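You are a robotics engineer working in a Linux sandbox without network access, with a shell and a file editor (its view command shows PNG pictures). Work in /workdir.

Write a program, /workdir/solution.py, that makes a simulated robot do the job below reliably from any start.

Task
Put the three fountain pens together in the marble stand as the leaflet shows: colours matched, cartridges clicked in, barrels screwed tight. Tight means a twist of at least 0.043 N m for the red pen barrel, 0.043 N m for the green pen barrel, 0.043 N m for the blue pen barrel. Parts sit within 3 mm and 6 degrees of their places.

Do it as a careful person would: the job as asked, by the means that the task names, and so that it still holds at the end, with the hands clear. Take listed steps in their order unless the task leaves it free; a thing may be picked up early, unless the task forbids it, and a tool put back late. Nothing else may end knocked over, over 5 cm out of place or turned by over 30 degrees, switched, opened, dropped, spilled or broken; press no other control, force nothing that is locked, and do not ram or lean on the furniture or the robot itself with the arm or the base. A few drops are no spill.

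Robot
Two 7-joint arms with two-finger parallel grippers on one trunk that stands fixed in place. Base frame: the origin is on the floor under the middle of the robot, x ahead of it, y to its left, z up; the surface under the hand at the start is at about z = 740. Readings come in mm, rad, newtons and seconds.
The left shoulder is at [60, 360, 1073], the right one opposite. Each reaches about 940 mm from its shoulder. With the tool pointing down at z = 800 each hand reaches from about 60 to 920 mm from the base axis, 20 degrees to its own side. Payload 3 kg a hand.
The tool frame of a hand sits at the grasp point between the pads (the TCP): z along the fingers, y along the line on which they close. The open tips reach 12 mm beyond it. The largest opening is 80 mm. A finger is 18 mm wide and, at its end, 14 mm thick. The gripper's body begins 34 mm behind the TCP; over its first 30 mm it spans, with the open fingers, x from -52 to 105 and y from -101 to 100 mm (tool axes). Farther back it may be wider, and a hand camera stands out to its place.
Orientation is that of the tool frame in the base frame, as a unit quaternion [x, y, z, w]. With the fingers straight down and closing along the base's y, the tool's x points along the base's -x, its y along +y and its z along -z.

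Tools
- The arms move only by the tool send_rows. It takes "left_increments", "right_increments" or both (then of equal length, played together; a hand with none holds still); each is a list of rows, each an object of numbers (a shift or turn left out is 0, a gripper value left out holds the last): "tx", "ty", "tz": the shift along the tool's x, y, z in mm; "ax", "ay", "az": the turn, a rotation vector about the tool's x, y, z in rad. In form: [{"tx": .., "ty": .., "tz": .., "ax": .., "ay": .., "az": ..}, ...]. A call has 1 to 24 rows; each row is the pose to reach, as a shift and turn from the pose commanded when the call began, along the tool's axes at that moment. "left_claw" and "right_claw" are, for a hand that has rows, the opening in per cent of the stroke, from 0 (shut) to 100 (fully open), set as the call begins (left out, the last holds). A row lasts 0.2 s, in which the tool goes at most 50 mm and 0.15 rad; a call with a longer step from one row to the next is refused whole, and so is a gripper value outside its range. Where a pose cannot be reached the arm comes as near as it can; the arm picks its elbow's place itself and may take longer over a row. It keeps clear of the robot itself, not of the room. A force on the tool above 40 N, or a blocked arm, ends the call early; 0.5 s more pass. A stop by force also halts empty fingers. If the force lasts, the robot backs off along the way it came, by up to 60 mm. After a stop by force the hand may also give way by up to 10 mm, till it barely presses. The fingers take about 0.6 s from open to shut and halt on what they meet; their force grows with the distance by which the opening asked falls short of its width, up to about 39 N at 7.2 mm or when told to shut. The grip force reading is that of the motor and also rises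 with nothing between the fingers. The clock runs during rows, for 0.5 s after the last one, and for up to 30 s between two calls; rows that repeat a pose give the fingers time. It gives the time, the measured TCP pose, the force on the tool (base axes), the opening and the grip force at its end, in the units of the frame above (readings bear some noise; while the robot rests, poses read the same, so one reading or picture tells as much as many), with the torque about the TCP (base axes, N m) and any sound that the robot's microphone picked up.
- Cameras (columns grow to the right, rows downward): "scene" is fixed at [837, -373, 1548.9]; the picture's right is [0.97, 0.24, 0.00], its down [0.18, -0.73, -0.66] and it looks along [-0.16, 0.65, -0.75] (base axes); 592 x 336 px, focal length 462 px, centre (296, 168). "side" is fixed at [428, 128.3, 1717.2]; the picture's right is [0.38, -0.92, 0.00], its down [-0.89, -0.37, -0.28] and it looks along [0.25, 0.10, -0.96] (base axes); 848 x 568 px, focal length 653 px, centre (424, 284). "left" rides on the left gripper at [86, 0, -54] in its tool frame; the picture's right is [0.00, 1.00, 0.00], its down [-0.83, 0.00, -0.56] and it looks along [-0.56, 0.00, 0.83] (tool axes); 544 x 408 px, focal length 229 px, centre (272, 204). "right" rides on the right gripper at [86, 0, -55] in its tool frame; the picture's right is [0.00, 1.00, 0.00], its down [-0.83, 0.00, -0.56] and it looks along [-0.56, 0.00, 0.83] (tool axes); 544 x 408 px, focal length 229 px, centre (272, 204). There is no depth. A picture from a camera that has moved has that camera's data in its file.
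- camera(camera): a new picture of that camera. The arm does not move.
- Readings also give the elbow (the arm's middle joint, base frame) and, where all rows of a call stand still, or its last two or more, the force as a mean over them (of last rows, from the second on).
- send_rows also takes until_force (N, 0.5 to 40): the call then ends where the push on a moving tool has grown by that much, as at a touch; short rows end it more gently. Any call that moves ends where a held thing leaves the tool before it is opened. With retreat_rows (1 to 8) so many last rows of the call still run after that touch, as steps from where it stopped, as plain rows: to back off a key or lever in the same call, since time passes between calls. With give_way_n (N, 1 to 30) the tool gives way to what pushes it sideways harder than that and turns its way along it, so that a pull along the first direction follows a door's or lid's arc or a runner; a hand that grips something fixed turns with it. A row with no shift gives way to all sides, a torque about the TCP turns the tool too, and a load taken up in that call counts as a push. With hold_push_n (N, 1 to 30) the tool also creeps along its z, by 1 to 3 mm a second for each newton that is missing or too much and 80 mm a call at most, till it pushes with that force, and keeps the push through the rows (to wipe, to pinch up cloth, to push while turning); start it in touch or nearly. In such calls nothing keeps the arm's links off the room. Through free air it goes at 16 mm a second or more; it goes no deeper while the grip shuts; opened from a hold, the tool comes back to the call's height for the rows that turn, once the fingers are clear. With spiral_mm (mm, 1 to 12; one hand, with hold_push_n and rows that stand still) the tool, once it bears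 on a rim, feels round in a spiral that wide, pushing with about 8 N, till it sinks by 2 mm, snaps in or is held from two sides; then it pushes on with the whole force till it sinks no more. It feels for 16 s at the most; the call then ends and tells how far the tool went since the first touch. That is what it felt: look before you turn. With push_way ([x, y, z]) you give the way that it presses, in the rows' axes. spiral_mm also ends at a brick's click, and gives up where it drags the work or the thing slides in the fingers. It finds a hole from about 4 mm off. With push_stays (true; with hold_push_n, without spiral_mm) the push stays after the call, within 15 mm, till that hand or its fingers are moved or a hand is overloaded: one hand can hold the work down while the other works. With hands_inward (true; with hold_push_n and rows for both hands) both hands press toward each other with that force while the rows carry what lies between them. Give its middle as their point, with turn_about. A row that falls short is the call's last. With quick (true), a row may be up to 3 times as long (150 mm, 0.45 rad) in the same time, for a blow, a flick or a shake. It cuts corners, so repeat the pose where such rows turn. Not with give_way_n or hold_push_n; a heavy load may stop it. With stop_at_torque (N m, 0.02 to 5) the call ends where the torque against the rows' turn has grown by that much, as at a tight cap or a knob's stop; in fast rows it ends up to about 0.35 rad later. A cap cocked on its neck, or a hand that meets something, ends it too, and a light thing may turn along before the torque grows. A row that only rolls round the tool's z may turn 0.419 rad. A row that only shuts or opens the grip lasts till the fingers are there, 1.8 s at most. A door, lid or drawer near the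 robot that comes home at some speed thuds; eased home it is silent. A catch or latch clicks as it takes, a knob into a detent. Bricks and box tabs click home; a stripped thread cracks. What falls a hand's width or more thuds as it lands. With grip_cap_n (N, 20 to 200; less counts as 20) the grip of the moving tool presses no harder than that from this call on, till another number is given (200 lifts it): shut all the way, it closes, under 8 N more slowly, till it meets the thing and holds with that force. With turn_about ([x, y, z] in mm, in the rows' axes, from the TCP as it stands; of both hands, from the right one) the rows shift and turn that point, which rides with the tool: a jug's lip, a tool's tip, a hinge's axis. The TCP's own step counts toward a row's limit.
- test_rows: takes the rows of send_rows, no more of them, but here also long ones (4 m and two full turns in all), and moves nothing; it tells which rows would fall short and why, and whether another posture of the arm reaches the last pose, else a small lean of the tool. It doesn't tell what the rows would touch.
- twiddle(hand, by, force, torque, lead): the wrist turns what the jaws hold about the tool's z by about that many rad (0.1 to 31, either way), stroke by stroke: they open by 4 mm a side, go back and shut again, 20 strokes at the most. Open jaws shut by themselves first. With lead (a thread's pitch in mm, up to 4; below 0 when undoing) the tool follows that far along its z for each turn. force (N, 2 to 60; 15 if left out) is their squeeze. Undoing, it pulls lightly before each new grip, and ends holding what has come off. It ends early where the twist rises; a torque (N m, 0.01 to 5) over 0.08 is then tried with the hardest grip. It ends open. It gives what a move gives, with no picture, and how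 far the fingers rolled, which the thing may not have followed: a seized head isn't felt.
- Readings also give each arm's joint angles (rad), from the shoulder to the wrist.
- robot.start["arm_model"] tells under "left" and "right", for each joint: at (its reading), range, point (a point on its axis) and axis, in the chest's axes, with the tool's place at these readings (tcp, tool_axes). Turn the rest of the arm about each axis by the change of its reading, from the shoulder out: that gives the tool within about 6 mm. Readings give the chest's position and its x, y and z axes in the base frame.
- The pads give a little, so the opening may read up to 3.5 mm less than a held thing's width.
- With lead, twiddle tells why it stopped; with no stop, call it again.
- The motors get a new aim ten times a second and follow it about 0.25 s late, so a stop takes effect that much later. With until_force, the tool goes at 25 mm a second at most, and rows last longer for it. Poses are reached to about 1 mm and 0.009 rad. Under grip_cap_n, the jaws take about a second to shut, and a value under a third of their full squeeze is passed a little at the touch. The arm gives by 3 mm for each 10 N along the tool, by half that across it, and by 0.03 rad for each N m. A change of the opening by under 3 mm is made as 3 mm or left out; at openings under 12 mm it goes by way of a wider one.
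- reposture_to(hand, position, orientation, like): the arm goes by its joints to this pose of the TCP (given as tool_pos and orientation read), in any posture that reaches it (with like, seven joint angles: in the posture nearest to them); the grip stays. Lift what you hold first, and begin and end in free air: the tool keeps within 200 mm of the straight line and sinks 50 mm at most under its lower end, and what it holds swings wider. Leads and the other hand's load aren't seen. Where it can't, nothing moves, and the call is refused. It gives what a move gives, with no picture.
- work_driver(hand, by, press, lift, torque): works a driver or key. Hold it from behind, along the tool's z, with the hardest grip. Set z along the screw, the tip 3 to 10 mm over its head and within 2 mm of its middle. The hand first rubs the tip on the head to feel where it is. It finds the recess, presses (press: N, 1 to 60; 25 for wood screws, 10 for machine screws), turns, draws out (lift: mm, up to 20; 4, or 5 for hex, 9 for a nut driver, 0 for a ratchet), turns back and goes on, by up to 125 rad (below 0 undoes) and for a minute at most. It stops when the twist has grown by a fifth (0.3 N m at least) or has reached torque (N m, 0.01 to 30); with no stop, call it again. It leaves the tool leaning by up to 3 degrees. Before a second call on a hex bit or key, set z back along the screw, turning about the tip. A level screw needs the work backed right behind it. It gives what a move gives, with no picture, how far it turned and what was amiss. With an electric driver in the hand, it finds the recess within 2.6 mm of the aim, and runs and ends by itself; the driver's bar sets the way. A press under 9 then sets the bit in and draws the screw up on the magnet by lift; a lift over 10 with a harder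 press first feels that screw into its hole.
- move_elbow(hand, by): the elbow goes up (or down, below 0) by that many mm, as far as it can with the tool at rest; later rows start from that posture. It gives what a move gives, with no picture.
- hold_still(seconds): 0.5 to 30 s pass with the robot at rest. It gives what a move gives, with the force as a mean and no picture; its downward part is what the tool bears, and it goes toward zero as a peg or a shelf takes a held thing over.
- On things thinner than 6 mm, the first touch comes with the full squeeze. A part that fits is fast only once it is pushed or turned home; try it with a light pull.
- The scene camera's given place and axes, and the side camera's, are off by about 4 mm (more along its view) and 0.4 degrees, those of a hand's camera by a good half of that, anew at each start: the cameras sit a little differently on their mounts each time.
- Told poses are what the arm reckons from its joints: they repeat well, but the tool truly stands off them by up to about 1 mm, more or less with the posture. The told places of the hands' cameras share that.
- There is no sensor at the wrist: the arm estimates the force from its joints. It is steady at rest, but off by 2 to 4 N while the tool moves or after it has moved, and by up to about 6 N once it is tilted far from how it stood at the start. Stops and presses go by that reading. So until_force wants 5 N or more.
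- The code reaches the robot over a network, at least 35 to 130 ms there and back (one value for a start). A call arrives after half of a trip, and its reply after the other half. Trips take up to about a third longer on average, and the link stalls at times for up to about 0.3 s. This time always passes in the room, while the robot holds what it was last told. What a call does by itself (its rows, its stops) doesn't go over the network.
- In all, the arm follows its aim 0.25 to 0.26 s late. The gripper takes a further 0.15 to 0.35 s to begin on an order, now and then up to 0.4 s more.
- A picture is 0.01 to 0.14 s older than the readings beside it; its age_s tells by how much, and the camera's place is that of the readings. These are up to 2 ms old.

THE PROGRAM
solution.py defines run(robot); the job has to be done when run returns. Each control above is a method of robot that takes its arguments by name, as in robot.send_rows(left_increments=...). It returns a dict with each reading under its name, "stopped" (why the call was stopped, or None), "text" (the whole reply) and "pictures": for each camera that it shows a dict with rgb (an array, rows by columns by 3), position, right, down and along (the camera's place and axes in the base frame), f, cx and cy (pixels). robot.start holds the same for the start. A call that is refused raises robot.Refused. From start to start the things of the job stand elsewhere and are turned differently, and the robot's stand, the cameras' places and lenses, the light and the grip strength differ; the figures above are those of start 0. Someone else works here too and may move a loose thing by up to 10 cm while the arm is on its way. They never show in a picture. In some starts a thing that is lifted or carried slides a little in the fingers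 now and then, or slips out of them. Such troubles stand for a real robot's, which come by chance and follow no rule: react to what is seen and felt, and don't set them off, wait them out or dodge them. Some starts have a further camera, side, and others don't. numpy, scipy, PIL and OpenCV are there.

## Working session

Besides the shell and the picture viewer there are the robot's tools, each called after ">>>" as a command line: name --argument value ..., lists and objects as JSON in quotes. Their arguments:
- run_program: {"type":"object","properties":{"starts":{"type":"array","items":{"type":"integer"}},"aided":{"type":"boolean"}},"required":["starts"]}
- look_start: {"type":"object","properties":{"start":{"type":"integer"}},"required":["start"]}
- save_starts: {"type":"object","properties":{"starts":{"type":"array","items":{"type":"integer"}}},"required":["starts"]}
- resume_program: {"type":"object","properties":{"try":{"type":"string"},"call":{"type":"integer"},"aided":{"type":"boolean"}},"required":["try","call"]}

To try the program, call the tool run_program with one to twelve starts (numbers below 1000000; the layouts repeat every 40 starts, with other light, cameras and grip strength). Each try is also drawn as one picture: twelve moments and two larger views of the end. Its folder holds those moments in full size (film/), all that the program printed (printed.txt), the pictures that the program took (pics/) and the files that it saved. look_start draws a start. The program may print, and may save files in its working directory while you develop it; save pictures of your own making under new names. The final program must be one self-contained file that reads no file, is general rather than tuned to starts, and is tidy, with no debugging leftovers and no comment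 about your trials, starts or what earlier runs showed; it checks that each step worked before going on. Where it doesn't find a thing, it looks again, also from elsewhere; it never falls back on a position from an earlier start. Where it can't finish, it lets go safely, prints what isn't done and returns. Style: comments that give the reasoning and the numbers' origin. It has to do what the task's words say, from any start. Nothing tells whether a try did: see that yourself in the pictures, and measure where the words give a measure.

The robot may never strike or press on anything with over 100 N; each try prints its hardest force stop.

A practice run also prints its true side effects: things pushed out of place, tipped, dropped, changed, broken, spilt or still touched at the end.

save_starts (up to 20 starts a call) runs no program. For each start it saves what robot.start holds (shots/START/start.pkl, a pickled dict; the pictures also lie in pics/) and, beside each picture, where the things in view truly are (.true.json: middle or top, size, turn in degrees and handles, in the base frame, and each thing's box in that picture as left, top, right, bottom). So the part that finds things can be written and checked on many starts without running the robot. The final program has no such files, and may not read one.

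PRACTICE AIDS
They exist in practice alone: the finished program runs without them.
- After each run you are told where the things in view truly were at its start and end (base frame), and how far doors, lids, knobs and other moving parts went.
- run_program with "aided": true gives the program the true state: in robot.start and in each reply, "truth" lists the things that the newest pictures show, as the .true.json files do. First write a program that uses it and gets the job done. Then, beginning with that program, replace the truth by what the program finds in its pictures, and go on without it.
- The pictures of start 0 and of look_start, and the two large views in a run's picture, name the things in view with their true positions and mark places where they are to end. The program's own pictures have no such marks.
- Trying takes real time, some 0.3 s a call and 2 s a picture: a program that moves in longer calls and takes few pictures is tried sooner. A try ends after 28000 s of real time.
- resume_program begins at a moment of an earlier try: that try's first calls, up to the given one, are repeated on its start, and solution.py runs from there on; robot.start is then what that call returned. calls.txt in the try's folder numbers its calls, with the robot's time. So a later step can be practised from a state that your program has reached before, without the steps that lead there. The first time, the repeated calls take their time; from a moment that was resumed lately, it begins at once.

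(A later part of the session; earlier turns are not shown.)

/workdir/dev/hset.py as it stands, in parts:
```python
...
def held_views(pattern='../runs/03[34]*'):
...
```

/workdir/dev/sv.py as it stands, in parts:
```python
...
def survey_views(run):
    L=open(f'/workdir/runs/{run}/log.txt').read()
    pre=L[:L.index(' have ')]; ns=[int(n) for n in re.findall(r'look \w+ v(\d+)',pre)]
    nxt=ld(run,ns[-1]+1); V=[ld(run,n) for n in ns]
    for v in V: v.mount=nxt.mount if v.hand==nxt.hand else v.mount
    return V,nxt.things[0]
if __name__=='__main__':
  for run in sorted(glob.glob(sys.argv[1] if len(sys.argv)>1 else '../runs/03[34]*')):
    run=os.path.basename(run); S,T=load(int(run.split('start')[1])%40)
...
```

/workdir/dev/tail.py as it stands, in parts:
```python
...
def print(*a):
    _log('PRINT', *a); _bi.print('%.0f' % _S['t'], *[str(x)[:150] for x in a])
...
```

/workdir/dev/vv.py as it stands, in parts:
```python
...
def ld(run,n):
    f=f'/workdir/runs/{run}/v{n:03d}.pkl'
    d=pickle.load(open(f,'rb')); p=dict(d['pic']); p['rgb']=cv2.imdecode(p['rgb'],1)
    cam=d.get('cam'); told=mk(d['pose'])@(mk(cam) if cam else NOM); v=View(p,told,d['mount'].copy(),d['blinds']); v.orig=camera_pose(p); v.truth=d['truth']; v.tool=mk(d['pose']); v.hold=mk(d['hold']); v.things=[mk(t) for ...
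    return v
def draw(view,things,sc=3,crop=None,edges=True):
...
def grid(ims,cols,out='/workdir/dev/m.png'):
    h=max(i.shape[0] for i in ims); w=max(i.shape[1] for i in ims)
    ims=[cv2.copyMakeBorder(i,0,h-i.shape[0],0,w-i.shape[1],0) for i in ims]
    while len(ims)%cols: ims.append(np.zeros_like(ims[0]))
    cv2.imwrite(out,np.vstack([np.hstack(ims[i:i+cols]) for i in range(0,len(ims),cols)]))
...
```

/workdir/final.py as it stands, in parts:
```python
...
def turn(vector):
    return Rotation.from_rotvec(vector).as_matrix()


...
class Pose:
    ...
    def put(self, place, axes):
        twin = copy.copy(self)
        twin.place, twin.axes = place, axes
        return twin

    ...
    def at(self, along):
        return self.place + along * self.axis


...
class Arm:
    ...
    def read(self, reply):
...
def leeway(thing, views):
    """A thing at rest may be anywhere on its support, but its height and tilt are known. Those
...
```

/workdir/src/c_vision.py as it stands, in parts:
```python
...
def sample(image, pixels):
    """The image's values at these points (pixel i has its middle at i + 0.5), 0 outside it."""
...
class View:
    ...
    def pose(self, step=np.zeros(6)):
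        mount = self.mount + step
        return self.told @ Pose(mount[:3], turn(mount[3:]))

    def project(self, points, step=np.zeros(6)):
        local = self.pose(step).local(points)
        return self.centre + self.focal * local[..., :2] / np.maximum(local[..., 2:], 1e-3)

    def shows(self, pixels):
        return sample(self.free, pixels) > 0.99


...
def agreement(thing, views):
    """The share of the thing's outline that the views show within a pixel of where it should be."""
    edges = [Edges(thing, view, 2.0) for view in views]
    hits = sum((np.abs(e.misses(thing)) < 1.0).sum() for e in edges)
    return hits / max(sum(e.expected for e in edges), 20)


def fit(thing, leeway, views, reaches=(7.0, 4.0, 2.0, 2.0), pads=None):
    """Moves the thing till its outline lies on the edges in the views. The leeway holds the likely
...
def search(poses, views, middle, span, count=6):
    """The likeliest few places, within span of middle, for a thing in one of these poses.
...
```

View /workdir/dev/m0.png

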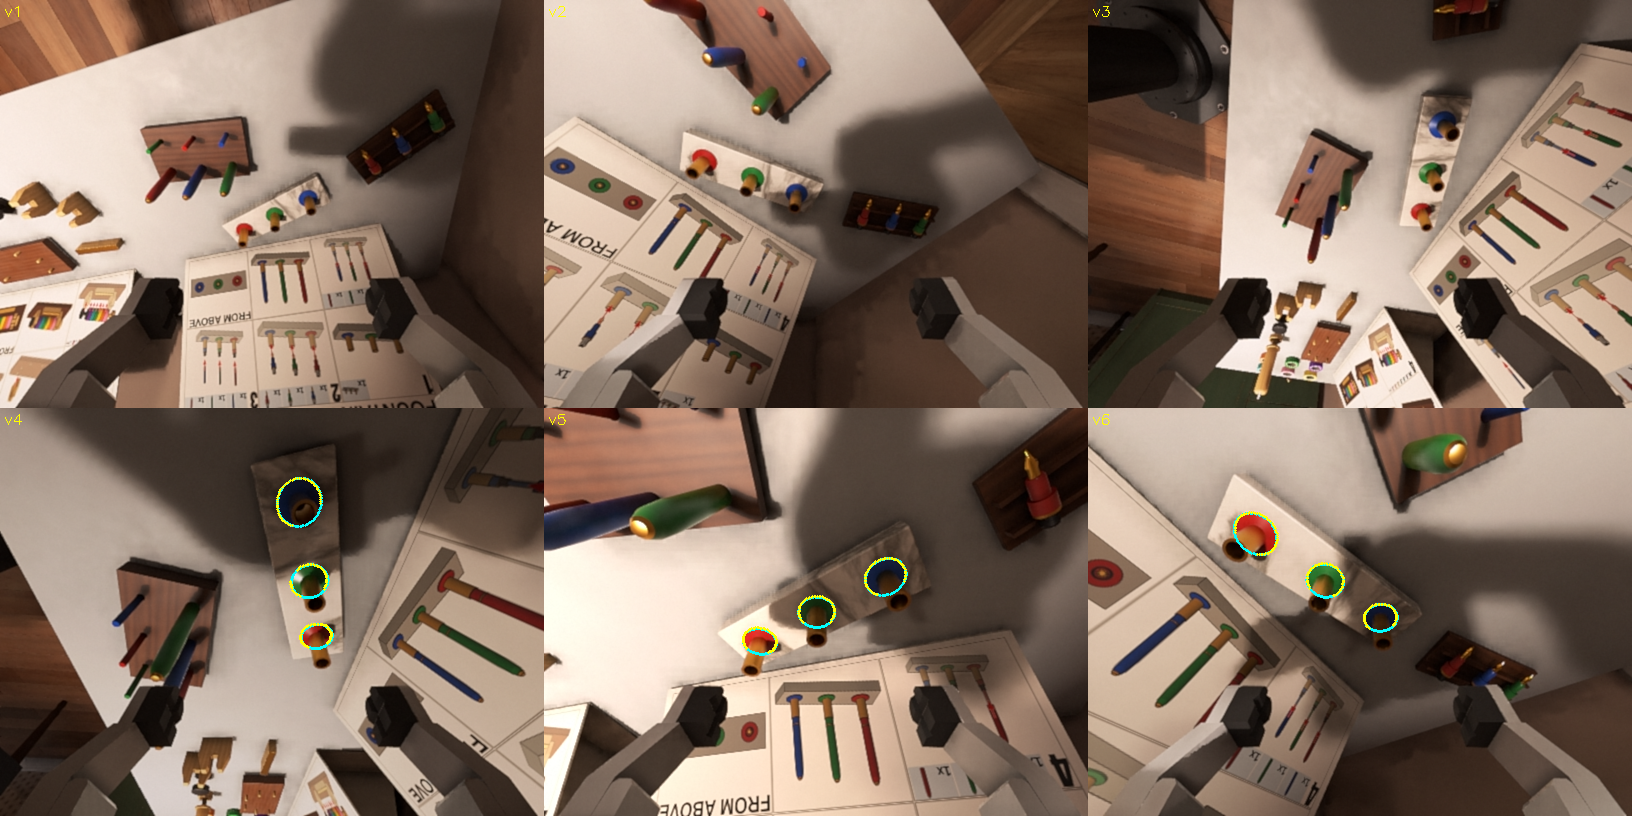

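View /workdir/dev/m.png

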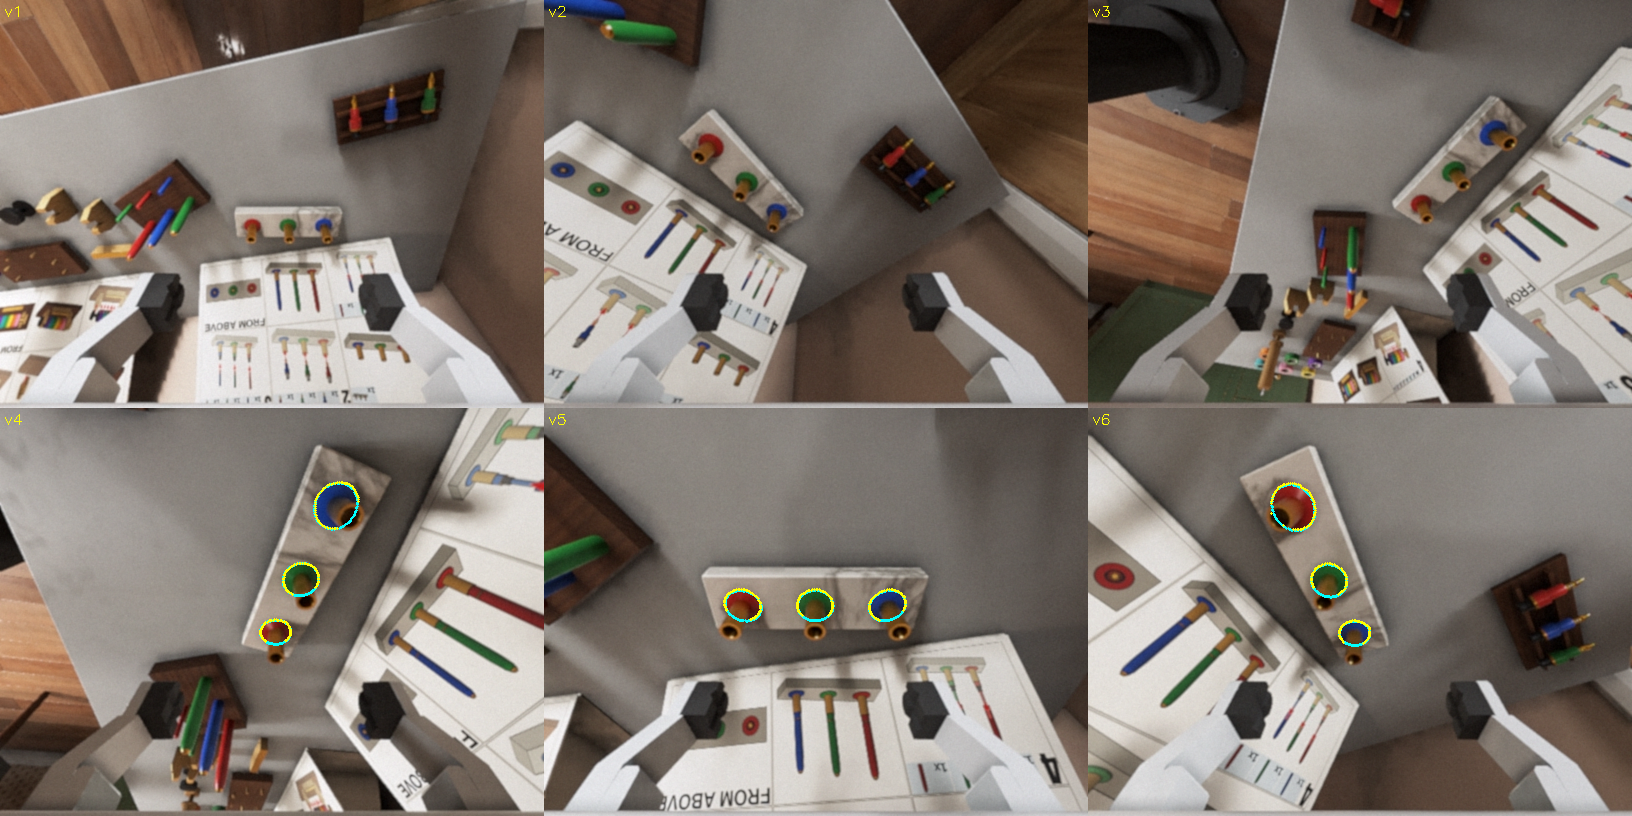

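```bash
cd /workdir/dev; cat > dr.py <<'E'
from vv import *
import re,os
def cue(t,v,ss):
    eye=v.pose().place; core=t.at(np.array(ss,float)[:,None]); 
    px=v.project(core); ok=v.shows(px)
    rgb=sample(v.rgb,px)
    return np.log(rgb[:,:2].mean(1)+8),ok
R=[];ims=[]
for run in sorted(glob.glob('../runs/03[34]*')):
    run=os.path.basename(run); L=open(f'/workdir/runs/{run}/log.txt').read()
    seen=set()
    for m in re.finditer(r' pick \[section, (\w+)\]((?:(?! pick | took | PRINT ).)*) took ',L,re.S):
        if m[1] in seen: continue
        seen.add(m[1])
        ns=re.findall(r'look \w+ v(\d+)',m[2])[-2:]
        for i,n in enumerate(ns):
            v=ld(run,int(n)); t=[t for t in v.things if t.name==('section',m[1])][0]
            s=fit(t,leeway(t,[v]),[v]); f=s.put(s.at(5.9),s.axes@turn(np.pi*X)); f=fit(f,leeway(f,[v]),[v])
            a,oa=cue(s,v,[-22,-20,-18,-16,-14]); b,ob=cue(s,v,[21,23,25,27,29])
            a2,_=cue(f,v,[-22,-20,-18,-16,-14]); b2,_=cue(f,v,[21,23,25,27,29])
            R.append([i,a.mean()-b.mean(),a2.mean()-b2.mean(),agreement(s,[v]),agreement(f,[v]),oa.all() and ob.all()])
            if R[-1][1]-R[-1][2]<1.0 or R[-1][3]-R[-1][4]<.1:
                print(run,n,m[1],np.array(R[-1])); c=v.project(s.place[None])[0].astype(int)
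                ims.append(draw(v,[],3,[max(c[0]-55,0),max(c[1]-55,0),c[0]+55,c[1]+55]))
R=np.array(R,float)
for i in (0,1): r=R[R[:,0]==i]; print(len(r)); print(np.percentile(np.c_[r[:,1:],r[:,3]-r[:,4]],[0,5,50,95,100],axis=0))
grid(ims[:15],5)
E
python3 dr.py
```

```text
033_start1007 7 blue [0.   0.22 0.91 0.85 0.36 1.  ]
033_start1007 8 blue [ 1.    0.27 -0.18  0.68  0.27  1.  ]
033_start1007 16 green [1.   1.08 0.12 0.74 0.32 1.  ]
033_start1007 20 red [0.   0.59 0.43 0.93 0.32 1.  ]
033_start1007 21 red [1.   0.35 1.29 0.7  0.24 1.  ]
033_start1009 22 red [ 0.    0.59 -0.08  0.85  0.31  1.  ]
033_start1009 23 red [ 1.    0.29 -0.51  0.85  0.16  1.  ]
033_start1009 27 green [0.   0.96 0.27 0.97 0.29 1.  ]
033_start1009 28 green [1.   0.17 0.39 0.78 0.24 1.  ]
033_start1009 32 blue [0.   0.75 0.22 0.93 0.29 1.  ]
033_start1009 33 blue [1.   0.02 0.48 0.72 0.31 1.  ]
033_start1015 8 blue [1.   0.34 0.43 0.68 0.31 1.  ]
033_start1015 12 green [0.   1.11 0.23 0.95 0.3  1.  ]
033_start1015 13 green [1.   0.34 1.43 0.77 0.27 1.  ]
033_start1015 17 red [0.   0.63 0.59 0.68 0.34 1.  ]
033_start1015 18 red [ 1.    0.3  -0.07  0.65  0.35  1.  ]
033_start1016 13 green [ 1.    0.4  -0.27  0.6   0.12  1.  ]
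033_start1017 7 blue [0.   1.06 0.65 0.95 0.35 1.  ]
033_start1017 8 blue [ 1.    0.25 -0.28  0.62  0.41  1.  ]
033_start1017 12 green [0.   1.34 0.64 0.92 0.3  1.  ]
033_start1017 13 green [1.   0.16 0.62 0.88 0.26 1.  ]
033_start1017 17 red [0.   1.15 0.61 0.87 0.39 1.  ]
033_start1018 7 red [0.   1.14 0.23 0.77 0.43 1.  ]
033_start1018 8 red [1.   0.49 0.28 0.66 0.34 1.  ]
033_start1018 13 blue [1.   0.64 0.25 0.74 0.31 1.  ]
033_start1018 17 green [0.   0.52 0.26 0.83 0.34 1.  ]
033_start1018 18 green [1.   0.59 1.12 0.62 0.36 1.  ]
033_start1019 7 red [0.   0.58 0.34 0.9  0.24 1.  ]
033_start1019 8 red [1.   0.28 1.25 0.76 0.26 1.  ]
033_start1019 13 green [1.   0.29 1.78 0.76 0.23 1.  ]
033_start1019 17 blue [0.   0.52 0.27 0.92 0.34 1.  ]
033_start1020 8 blue [1.   0.24 0.03 0.64 0.27 1.  ]
033_start1020 12 green [0.   0.87 0.3  0.93 0.37 1.  ]
033_start1020 13 green [ 1.    0.22 -0.48  0.64  0.29  1.  ]
033_start1020 17 red [ 0.    0.44 -0.08  0.7   0.34  1.  ]
033_start1020 18 red [1.   0.12 1.07 0.57 0.33 1.  ]
033_start1021 12 green [ 0.    0.41 -0.04  0.92  0.29  1.  ]
033_start1021 13 green [ 1.    0.5  -0.47  0.58  0.33  1.  ]
033_start1021 17 red [0.   0.01 0.26 0.87 0.24 1.  ]
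033_start1022 7 red [0.   1.19 0.24 0.72 0.38 1.  ]
033_start1022 12 green [0.   1.05 0.35 1.   0.36 1.  ]
033_start1022 13 green [1.   0.41 0.36 0.72 0.31 1.  ]
033_start1022 17 blue [0.   0.53 0.06 0.88 0.29 1.  ]
033_start1022 18 blue [1.   0.6  0.44 0.69 0.28 1.  ]
033_start1023 7 blue [ 0.    0.63 -0.03  0.93  0.31  1.  ]
033_start1023 8 blue [1.   0.55 0.15 0.68 0.23 1.  ]
033_start1023 12 green [0.   0.49 0.28 0.8  0.34 1.  ]
033_start1023 13 green [ 1.    0.57 -0.98  0.47  0.38  1.  ]
033_start1023 18 red [1.   0.43 0.52 0.65 0.22 1.  ]
033_start1035 7 red [0.   0.56 0.73 0.8  0.33 1.  ]
033_start1035 8 red [1.   0.5  0.04 0.69 0.33 1.  ]
033_start1035 17 blue [0.   0.89 0.12 0.95 0.29 1.  ]
033_start1035 18 blue [ 1.    0.64 -0.21  0.64  0.34  1.  ]
034_start1000 8 red [ 1.   -0.01 -0.84  0.64  0.27  1.  ]
034_start1000 45 green [0.   0.97 0.25 0.97 0.41 1.  ]
034_start1000 46 green [1.   0.37 1.75 0.66 0.29 1.  ]
034_start1000 54 blue [0.   0.96 0.47 0.97 0.27 1.  ]
034_start1000 55 blue [1.   0.21 0.48 0.76 0.28 1.  ]
034_start1001 7 red [0.   0.64 0.69 0.92 0.37 1.  ]
034_start1001 8 red [ 1.    0.02 -0.44  0.66  0.29  1.  ]
034_start1001 53 blue [0.   0.79 0.34 0.98 0.33 1.  ]
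034_start1001 134 green [0.   0.78 0.07 0.95 0.27 1.  ]
034_start1001 135 green [ 1.    0.28 -0.16  0.81  0.23  1.  ]
034_start1002 8 blue [1.   0.41 0.24 0.69 0.22 1.  ]
034_start1002 50 green [0.   0.6  0.43 0.87 0.34 1.  ]
034_start1002 51 green [1.   0.32 0.03 0.69 0.44 1.  ]
034_start1002 85 red [ 1.    0.52 -0.05  0.72  0.35  1.  ]
034_start1003 7 blue [0.   1.06 0.67 0.92 0.26 1.  ]
034_start1003 8 blue [1.   0.57 0.61 0.76 0.29 1.  ]
034_start1003 14 green [0.   0.98 0.41 0.95 0.26 1.  ]
034_start1003 15 green [1.   0.3  1.29 0.84 0.28 1.  ]
034_start1003 25 red [0.   0.75 0.39 0.92 0.27 1.  ]
034_start1004 7 blue [0.   0.73 0.39 0.97 0.29 1.  ]
034_start1004 8 blue [ 1.    0.44 -0.55  0.77  0.28  1.  ]
034_start1004 22 green [0.   0.5  0.48 0.87 0.31 1.  ]
034_start1004 23 green [1.   0.22 0.16 0.78 0.3  1.  ]
034_start1004 33 red [0.   0.16 0.47 0.78 0.31 1.  ]
034_start1004 34 red [ 1.    0.19 -0.48  0.59  0.24  1.  ]
034_start1005 7 red [0.   0.91 0.43 0.92 0.32 1.  ]
034_start1005 8 red [1.   0.28 0.37 0.73 0.27 1.  ]
034_start1005 14 green [0.   0.95 0.21 0.84 0.35 1.  ]
034_start1005 15 green [ 1.    0.26 -0.61  0.68  0.33  1.  ]
034_start1005 22 blue [0.   0.97 0.41 0.92 0.33 1.  ]
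034_start1005 23 blue [ 1.    0.35 -0.55  0.77  0.22  1.  ]
034_start1006 7 blue [0.   0.78 0.49 0.98 0.17 1.  ]
034_start1006 14 red [0.   0.4  0.93 0.87 0.3  1.  ]
034_start1006 15 red [ 1.    0.2  -0.42  0.73  0.15  1.  ]
034_start1006 52 green [1.   0.56 0.36 0.7  0.36 1.  ]
034_start1008 7 red [0.   0.7  0.97 0.9  0.29 1.  ]
034_start1008 63 blue [1.   0.13 0.54 0.74 0.24 1.  ]
034_start1008 75 green [1.   0.34 0.58 0.74 0.35 1.  ]
034_start1010 8 blue [1.   0.5  0.31 0.7  0.29 1.  ]
034_start1010 14 green [0.   0.67 0.37 0.92 0.35 1.  ]
034_start1010 15 green [1.   0.3  0.42 0.81 0.26 1.  ]
034_start1010 23 red [ 1.    0.3  -0.61  0.55  0.26  1.  ]
034_start1011 8 blue [ 1.    0.37 -0.41  0.57  0.33  1.  ]
034_start1011 19 red [0.   0.78 0.22 0.6  0.39 1.  ]
034_start1011 20 red [ 1.    0.23 -0.69  0.64  0.31  1.  ]
034_start1011 28 green [0.   0.97 0.43 0.78 0.37 1.  ]
034_start1011 29 green [ 1.    0.34 -0.52  0.68  0.3   1.  ]
034_start1012 7 red [ 0.    0.41 -0.03  0.78  0.31  1.  ]
034_start1012 8 red [ 1.    0.35 -0.11  0.55  0.48  1.  ]
034_start1012 34 green [0.   0.35 0.67 0.97 0.33 1.  ]
034_start1012 35 green [ 1.    0.59 -0.34  0.47  0.33  1.  ]
034_start1012 54 blue [ 0.    0.64 -0.03  0.88  0.31  1.  ]
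034_start1012 55 blue [1.   0.47 0.83 0.68 0.31 1.  ]
034_start1056 7 red [0.   1.08 0.17 0.75 0.31 1.  ]
034_start1056 14 green [0.   0.49 0.27 0.98 0.37 1.  ]
034_start1056 31 blue [0.   0.48 0.16 0.97 0.34 1.  ]
72
[[ 0.01 -1.5   0.6   0.17  1.    0.21]
 [ 0.29 -1.03  0.69  0.23  1.    0.34]
 [ 0.76  0.23  0.92  0.32  1.    0.6 ]
 [ 1.3   0.71  0.98  0.39  1.    0.7 ]
 [ 1.58  0.97  1.    0.43  1.    0.81]]
72
[[-0.01 -1.19  0.47  0.12  1.    0.08]
 [ 0.13 -1.08  0.55  0.17  1.    0.22]
 [ 0.37 -0.14  0.69  0.29  1.    0.4 ]
 [ 0.64  1.29  0.82  0.39  1.    0.59]
 [ 1.08  1.78  0.88  0.48  1.    0.69]]
```

View /workdir/dev/m.png

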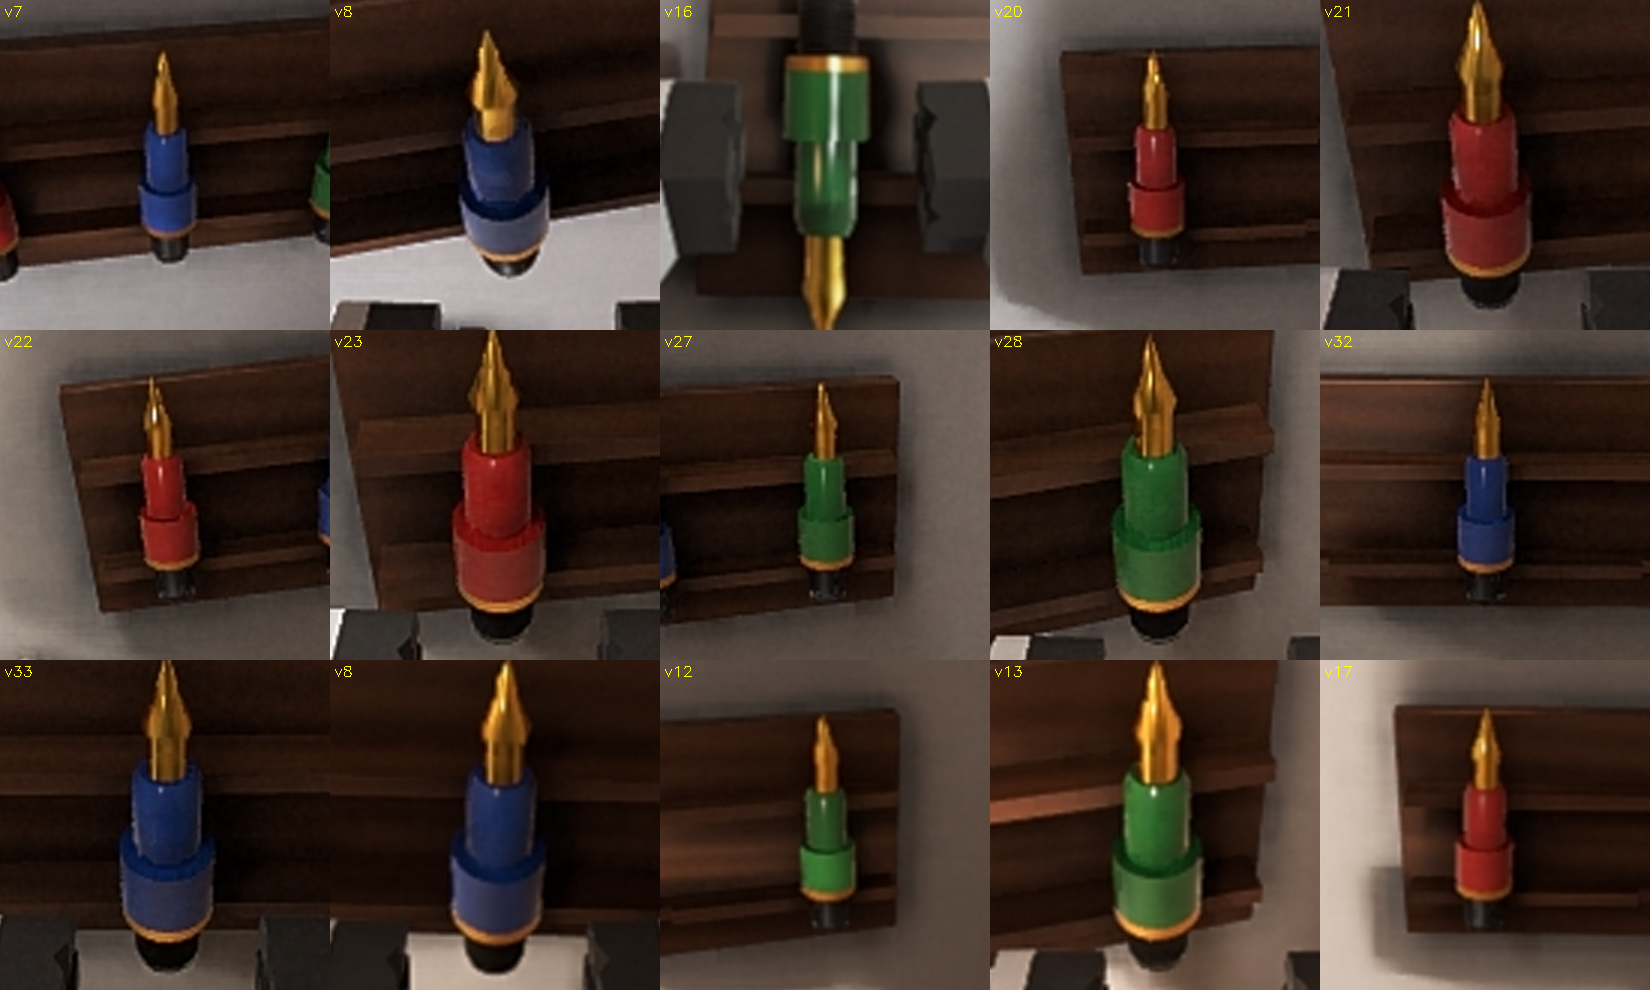

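```bash
cd /workdir; python3 - <<'E'
import re,glob,os
for run in sorted(glob.glob('runs/034*')):
    L=open(run+'/log.txt').read().split('\n'); last={}; prev=None; vn=0
    for l in L:
        m=re.search(r'look \w+ v(\d+)',l)
        if m: vn=int(m[1])
        m=re.search(r'have (\w+ \w+)@(.*)',l)
        if m: last[m[1]]=m[2]
        m=re.search(r'PRINT no hand can bring the (\w+ \w+)',l)
        if m and prev!=m[1]: prev=m[1]; print(run[-4:],l[:12],m[1],last.get(m[1]),'v',vn)
E
```

```text
1000  247.0 #133  red section [711.4 387.4 746.6]/[-51. -86.  -3.]  v 23
1000  727.3 #413  blue section [717.6  47.3 748. ]/[-16. -99.   0.]  v 86
1001  576.8 #337  blue section [823.4 188.8 749. ]/[64. 77. -3.]  v 84
1001 1093.2 #625  green cartridge [723.4  54.9 775.2]/[ -0.  -0. 100.]  v 155
1002  218.9 #128  blue section [738.6 118.2 748.6]/[-32.  95.  -4.]  v 28
1002  432.4 #247  green section [624.8  75.  769.8]/[77. 63. -2.]  v 56
1006  203.9 #108  red section [756.5  31.5 766.5]/[ 72. -69.  -3.]  v 23
1008  838.0 #513  green section [726.5   8.2 767.8]/[74. 68. -2.]  v 97
1056  379.1 #223  green cartridge [643.1  12.4 774.5]/[ -0.  -0. 100.]  v 51
```

```bash
cd /workdir/dev; python3 - <<'E'
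from vv import *
ims=[]
for run,n in (('1000',24),('1000',87),('1001',85),('1001',156),('1002',29),('1002',57),('1006',24),('1008',98),('1056',52)):
    v=ld('034_start'+run,n); im=draw(v,v.things,2,edges=False); 
    t=[t for t in v.things if t.fallen]; c=v.project(t[-1].place[None])[0].astype(int) if t else np.array([272,150])
    c=np.clip(c,[130,100],[414,308])
    ims.append(im[2*c[1]-200:2*c[1]+200,2*c[0]-260:2*c[0]+260])
grid(ims,3)
E
```

```text
(no output)
```

View /workdir/dev/m.png

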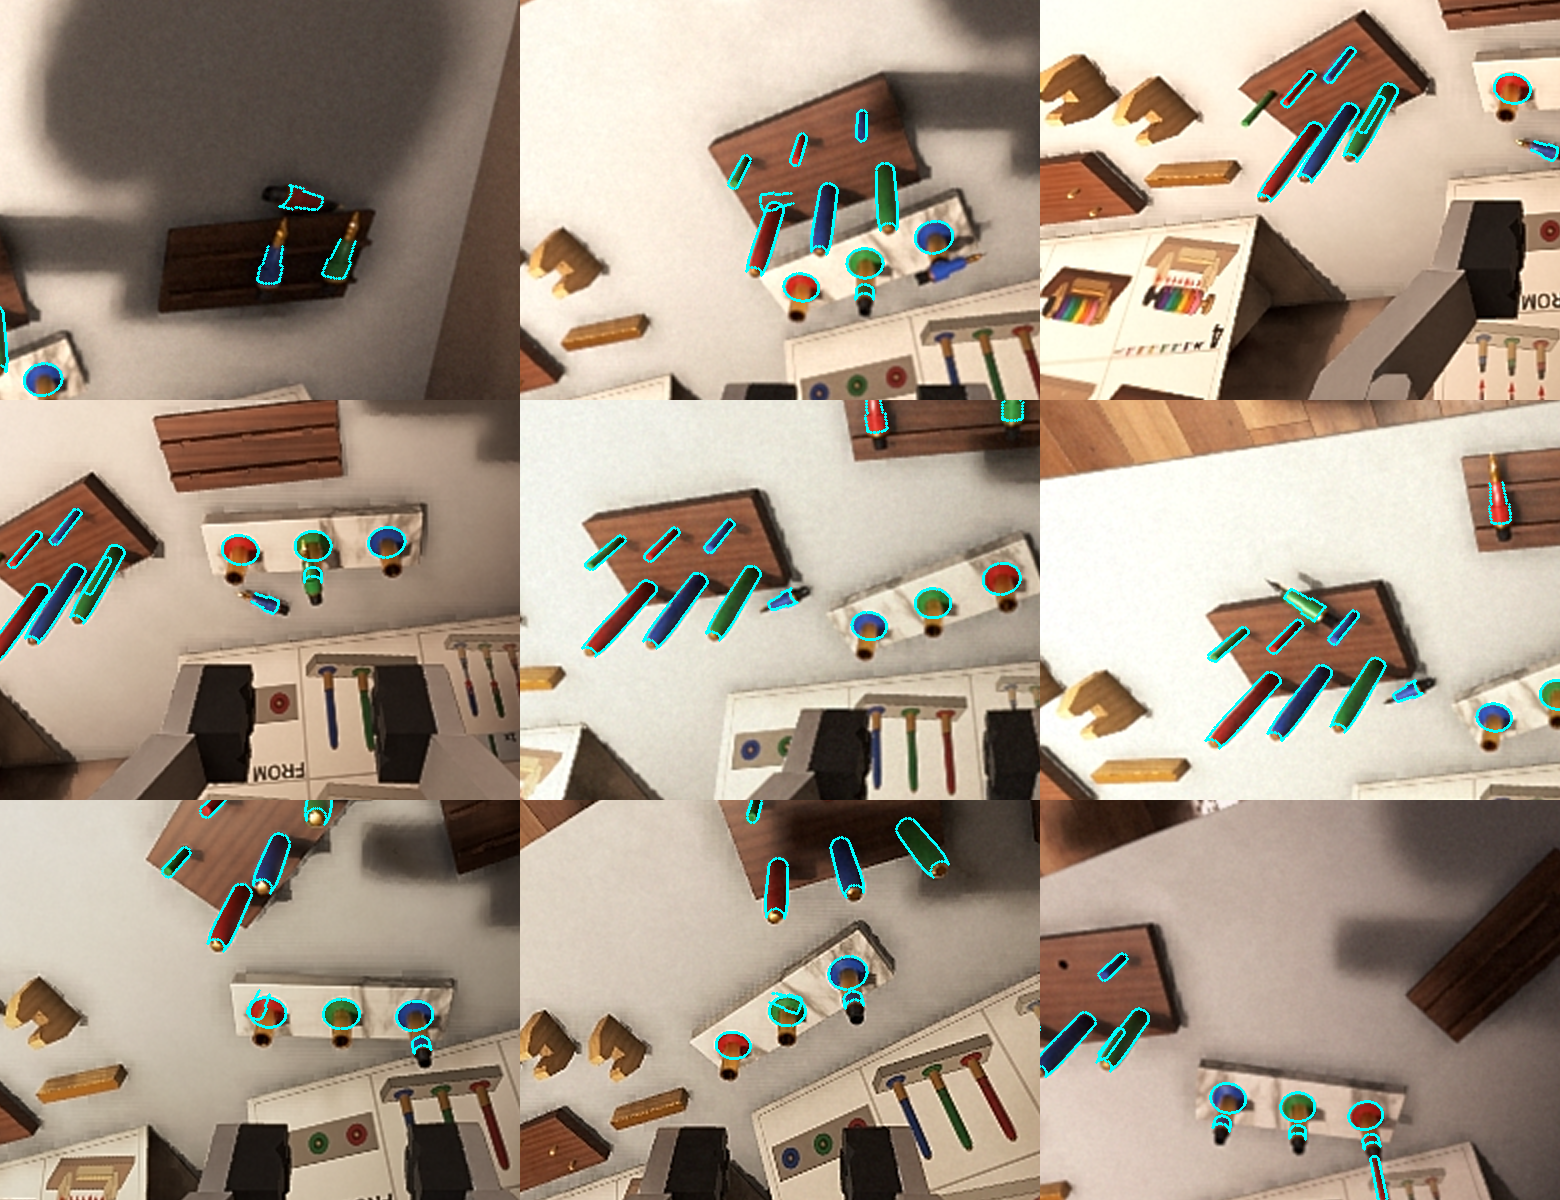

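```bash
cd /workdir; awk '$1>=985 && $1<=1016' runs/034_start1001/log.txt | grep -v ' have ' | cut -c1-200 | sed 's/  */ /g' | tail -22; echo; awk '$1>=470 && $1<=522' runs/034_start1004/log.txt | grep -v ' have \(stand\|.*barrel\|.*cartr\)' | cut -c1-200 | sed 's/  */ /g' | tail -32; grep -l "left the tool" runs/0[123]*/log.txt
```

```text
 987.6 #567 l send [3] [739.9 251.9 856.7] z[ 14. -0. -99.] x[-99. -0. -14.] F [-1.6 0. 2.8] Mz -0.12 w 13.8 elb 295.9 q4 1.77
 992.5 #568 l send [24, 8.0] [736.8 248.8 823.1] z[ 14. 0. -99.] x[-99. 0. -14.] F [0.6 0.3 2. ] Mz -0.03 w 13.8 elb 292.0 q4 1.77 stopped in row 21 (left hand): the force on the tool change
 992.5 #568 let_go left hand [section, green]
 993.6 #569 l send [1, 32.5] [736. 248.5 823.3] z[ 14. 0. -99.] x[-99. 0. -14.] F [0.6 0.7 1.5] Mz 0.0 w 25.6 elb 292.0 q4 1.78
 994.6 #570 l send [2] [735.4 249. 882.1] z[ 14. 0. -99.] x[-99. 0. -14.] F [ 0.4 0.6 -0.1] Mz -0.14 w 25.6 elb 296.7 q4 1.79
 994.6 #571 look left v141
 994.6 #571 confirm OK green section@[736.5 250.6 796.7]/[ 0. -2. 100.] moved [ 0. -0.3 -0.1] a 0.36 l 0.75 
 994.6 #571 pick [section, blue]
 994.6 #571 -> plan_fetch [left hand, [8.7 0.8 5. ] z[-86. -8. 50.] x[50. 4. 87.]] 1.2s
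1000.0 #572 l send [1, 32.5] [735.5 249.2 882.1] z[ 14. 0. -99.] x[-99. 0. -14.] F [0.6 0.7 0.5] Mz -0.11 w 25.6 elb 298.0 q4 1.79
1002.0 #573 l repo [] [768.5 206.3 903.5] z[ 15. 20. -97.] x[-42. 90. 13.] F [ 0. -1.4 2. ] Mz -0.17 w 25.6 elb 269.9 q4 1.54
1004.0 #574 l repo [] [813. 166.7 886.1] z[ 24. 44. -87.] x[56. 67. 49.] F [ 0.3 -2.3 1.8] Mz -0.1 w 25.6 elb 237.0 q4 1.19
1004.0 #575 look left v142
1004.0 #575 confirm OK blue section@[826.2 188.2 749.5]/[53. 85. -1.] moved [ 2.6 -1.4 -0. ] a 0.95 l 0.83 
1004.0 #575 confirm OK blue section@[826.2 188.2 749.4]/[52. 85. -1.] moved [-0. 0. -0.] a 0.93 l 0.83 
1010.2 #576 l send [4, 8.0] [828.7 192.5 782.1] z[ 19. 46. -87.] x[49. 72. 49.] F [-0.6 0.8 1.9] Mz -0.23 w 25.6 elb 243.9 q4 0.97
1010.2 #577 look left v143
1010.2 #577 confirm OK blue section@[826.6 188.7 749.2]/[57. 82. -1.] moved [ 0.5 0.6 -0.2] a 0.52 l 0.93 
1012.2 #578 l send [4, 8.0] [830. 191.1 756.8] z[ 22. 46. -86.] x[52. 69. 50.] F [0.3 0.1 4. ] Mz -0.12 w 25.6 elb 242.9 q4 0.96
1013.6 #579 l send [1, 0.0] [830.1 191.4 756.6] z[ 22. 46. -86.] x[52. 69. 50.] F [-0.3 0. 4.3] Mz -0.15 w 13.8 elb 242.9 q4 0.96
1013.6 #579 took blue section@[-9.3 -0. 6. ]/[87. -0. 50.]
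1013.6 #580 PRINT the blue section has slipped out of the left hand

 493.1 #274 l repo [] [ 679.9 293.1 1101.1] z[-16. -88. -45.] x[-12. 47. -88.] F [5.3 0.4 1.1] Mz -0.41 w 25.6 elb 382.9 q4 1.59
 494.5 #275 l repo [] [ 680.3 278.8 1101.1] z[-18. -57. -80.] x[ -8. 82. -57.] F [ 2.2 -0.2 -0.1] Mz -0.35 w 25.6 elb 354.2 q4 1.56
 495.8 #276 l repo [] [ 680.1 265.7 1100.9] z[ -0. -20. -98.] x[ 0. 98. -20.] F [ 1.7 0.4 -0.3] Mz -0.18 w 25.6 elb 334.0 q4 1.72
 498.8 #277 l send [7, 8.0] [ 680. 253.5 1042. ] z[ -0. -20. -98.] x[ 0. 98. -20.] F [2.5 0.3 0.5] Mz -0.22 w 25.6 elb 328.0 q4 1.81
 500.0 #278 l send [1, 0.0] [ 680. 253.8 1042.2] z[ -0. -20. -98.] x[ 0. 98. -20.] F [2.1 1.4 0.3] Mz -0.02 w 0.0 elb 328.1 q4 1.81
 501.2 #279 l send [1, 32.5] [ 680. 253.8 1042.1] z[ -0. -20. -98.] x[ 0. 98. -20.] F [1.9 0.4 0.2] Mz -0.01 w 26.0 elb 328.1 q4 1.81
 502.2 #280 l send [2] [ 679.5 265.5 1101.1] z[ -0. -20. -98.] x[ 0. 98. -20.] F [ 3.2 1.5 -1.5] Mz -0.23 w 26.0 elb 335.0 q4 1.73
 502.2 #280 PRINT the left hand shut to 0.0 mm, not on the red section
 503.0 #281 l send [1, 32.5] [ 679.6 265.3 1101. ] z[ -0. -20. -98.] x[ 0. 98. -20.] F [ 2.8 1.4 -1.1] Mz -0.21 w 26.0 elb 335.0 q4 1.73
 503.8 #282 l send [1] [ 679.6 265.3 1100.9] z[ -0. -20. -98.] x[ 0. 98. -20.] F [ 2.8 1.4 -1.1] Mz -0.21 w 26.0 elb 335.0 q4 1.73
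 504.6 #283 r send [1, 0.0] [679.5 239.3 996.2] z[ 0. 99. 10.] x[ 0. 10. -99.] F [-2.5 1.6 -1.4] Mz -0.07 w 8.8 elb -171.1 q4 1.17
 505.5 #284 r send [1] [679.4 239.3 996.2] z[ 0. 99. 10.] x[ 0. 10. -99.] F [-2.7 1.7 -1.5] Mz -0.1 w 8.8 elb -171.1 q4 1.17
 505.5 #284 survey
 507.4 #285 l repo [] [ 563.5 274.3 1092.9] z[ -1. -17. -99.] x[-70. 70. -11.] F [3.4 1.6 0.2] Mz -0.03 w 26.0 elb 364.0 q4 2.17
 509.3 #286 l repo [] [ 449.3 299.8 1083.2] z[ -0. 0. -100.] x[-100. -0. -0.] F [2. 1.2 1.3] Mz -0.06 w 26.0 elb 340.2 q4 2.52
 511.2 #287 r repo [] [ 589.8 241.9 1007.8] z[-38. 85. -36.] x[-25. -47. -85.] F [-1.8 0.7 -2.1] Mz 0.23 w 8.8 elb -168.9 q4 1.23
 513.0 #288 r repo [] [ 550.6 210.8 1019.2] z[-38. 45. -81.] x[-36. -88. -32.] F [-0.8 1.2 -0.7] Mz 0.32 w 8.8 elb -166.9 q4 1.22
 513.0 #289 PRINT the right hand could not move: it found no way there; nothing moved
 513.9 #290 r send [1, 0.0] [ 550.6 210.9 1019.3] z[-38. 45. -81.] x[-36. -88. -32.] F [-0.9 1.2 -0.8] Mz 0.32 w 8.8 elb -166.9 q4 1.22
 514.7 #291 r send [1] [ 550.6 210.9 1019.3] z[-38. 45. -81.] x[-36. -88. -32.] F [-0.8 1.1 -0.7] Mz 0.32 w 8.8 elb -166.9 q4 1.22
 515.5 #292 l send [1, 32.5] [ 449.5 299.7 1083.3] z[ 0. 0. -100.] x[-100. 0. 0.] F [1.6 0.7 2. ] Mz -0.03 w 26.0 elb 340.1 q4 2.52
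 516.3 #293 l send [1] [ 449.5 299.7 1083.3] z[ 0. 0. -100.] x[-100. 0. 0.] F [1.5 0.7 2. ] Mz -0.04 w 26.0 elb 340.1 q4 2.52
 516.3 #293 survey
 517.7 #294 r repo [] [ 549.2 190.5 1036.4] z[-23. 22. -95.] x[-50. -86. -8.] F [ 0.4 0.3 -0.6] Mz 0.34 w 8.8 elb -165.1 q4 1.21
 517.7 #295 PRINT the right hand could not move: it found no way there; nothing moved
 518.6 #296 r send [1, 0.0] [ 549.2 190.7 1036.4] z[-23. 22. -95.] x[-50. -86. -8.] F [ 0.2 0.4 -0.7] Mz 0.32 w 8.8 elb -165.1 q4 1.21
 519.5 #297 r send [1] [ 549.2 190.7 1036.4] z[-23. 22. -95.] x[-50. -86. -8.] F [ 0.3 0.4 -0.6] Mz 0.31 w 8.8 elb -165.1 q4 1.21
 520.3 #298 l send [1, 32.5] [ 449.5 299.7 1083.3] z[ 0. 0. -100.] x[-100. 0. 0.] F [2. 1.4 1.8] Mz -0.11 w 26.0 elb 339.9 q4 2.52
 521.1 #299 l send [1] [ 449.5 299.7 1083.3] z[ 0. 0. -100.] x[-100. 0. 0.] F [1.9 1.3 1.9] Mz -0.11 w 26.0 elb 339.9 q4 2.52
 521.1 #299 survey
 521.1 #300 PRINT the right hand could not move: it found no way there; nothing moved
 522.0 #301 r send [1, 0.0] [ 549.2 190.7 1036.4] z[-23. 22. -95.] x[-50. -86. -8.] F [ 0.2 0.4 -0.7] Mz 0.33 w 8.8 elb -165.1 q4 1.21
runs/034_start1002/log.txt
```

```bash
cd /workdir/dev; python3 - <<'E'
from hset import *
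ims=[]
for i,v in enumerate(v for v in held_views('../runs/033*') if v.hold.kind=='cartridge'):
    if i%5: continue
    h=v.tool@v.hold; c=v.project(h.at(-15)[None])[0].astype(int)
    ims.append(draw(v,[],4,[c[0]-30,c[1]-35,c[0]+30,c[1]+45]))
grid(ims[:14],7)
E
```

```text
(no output)
```

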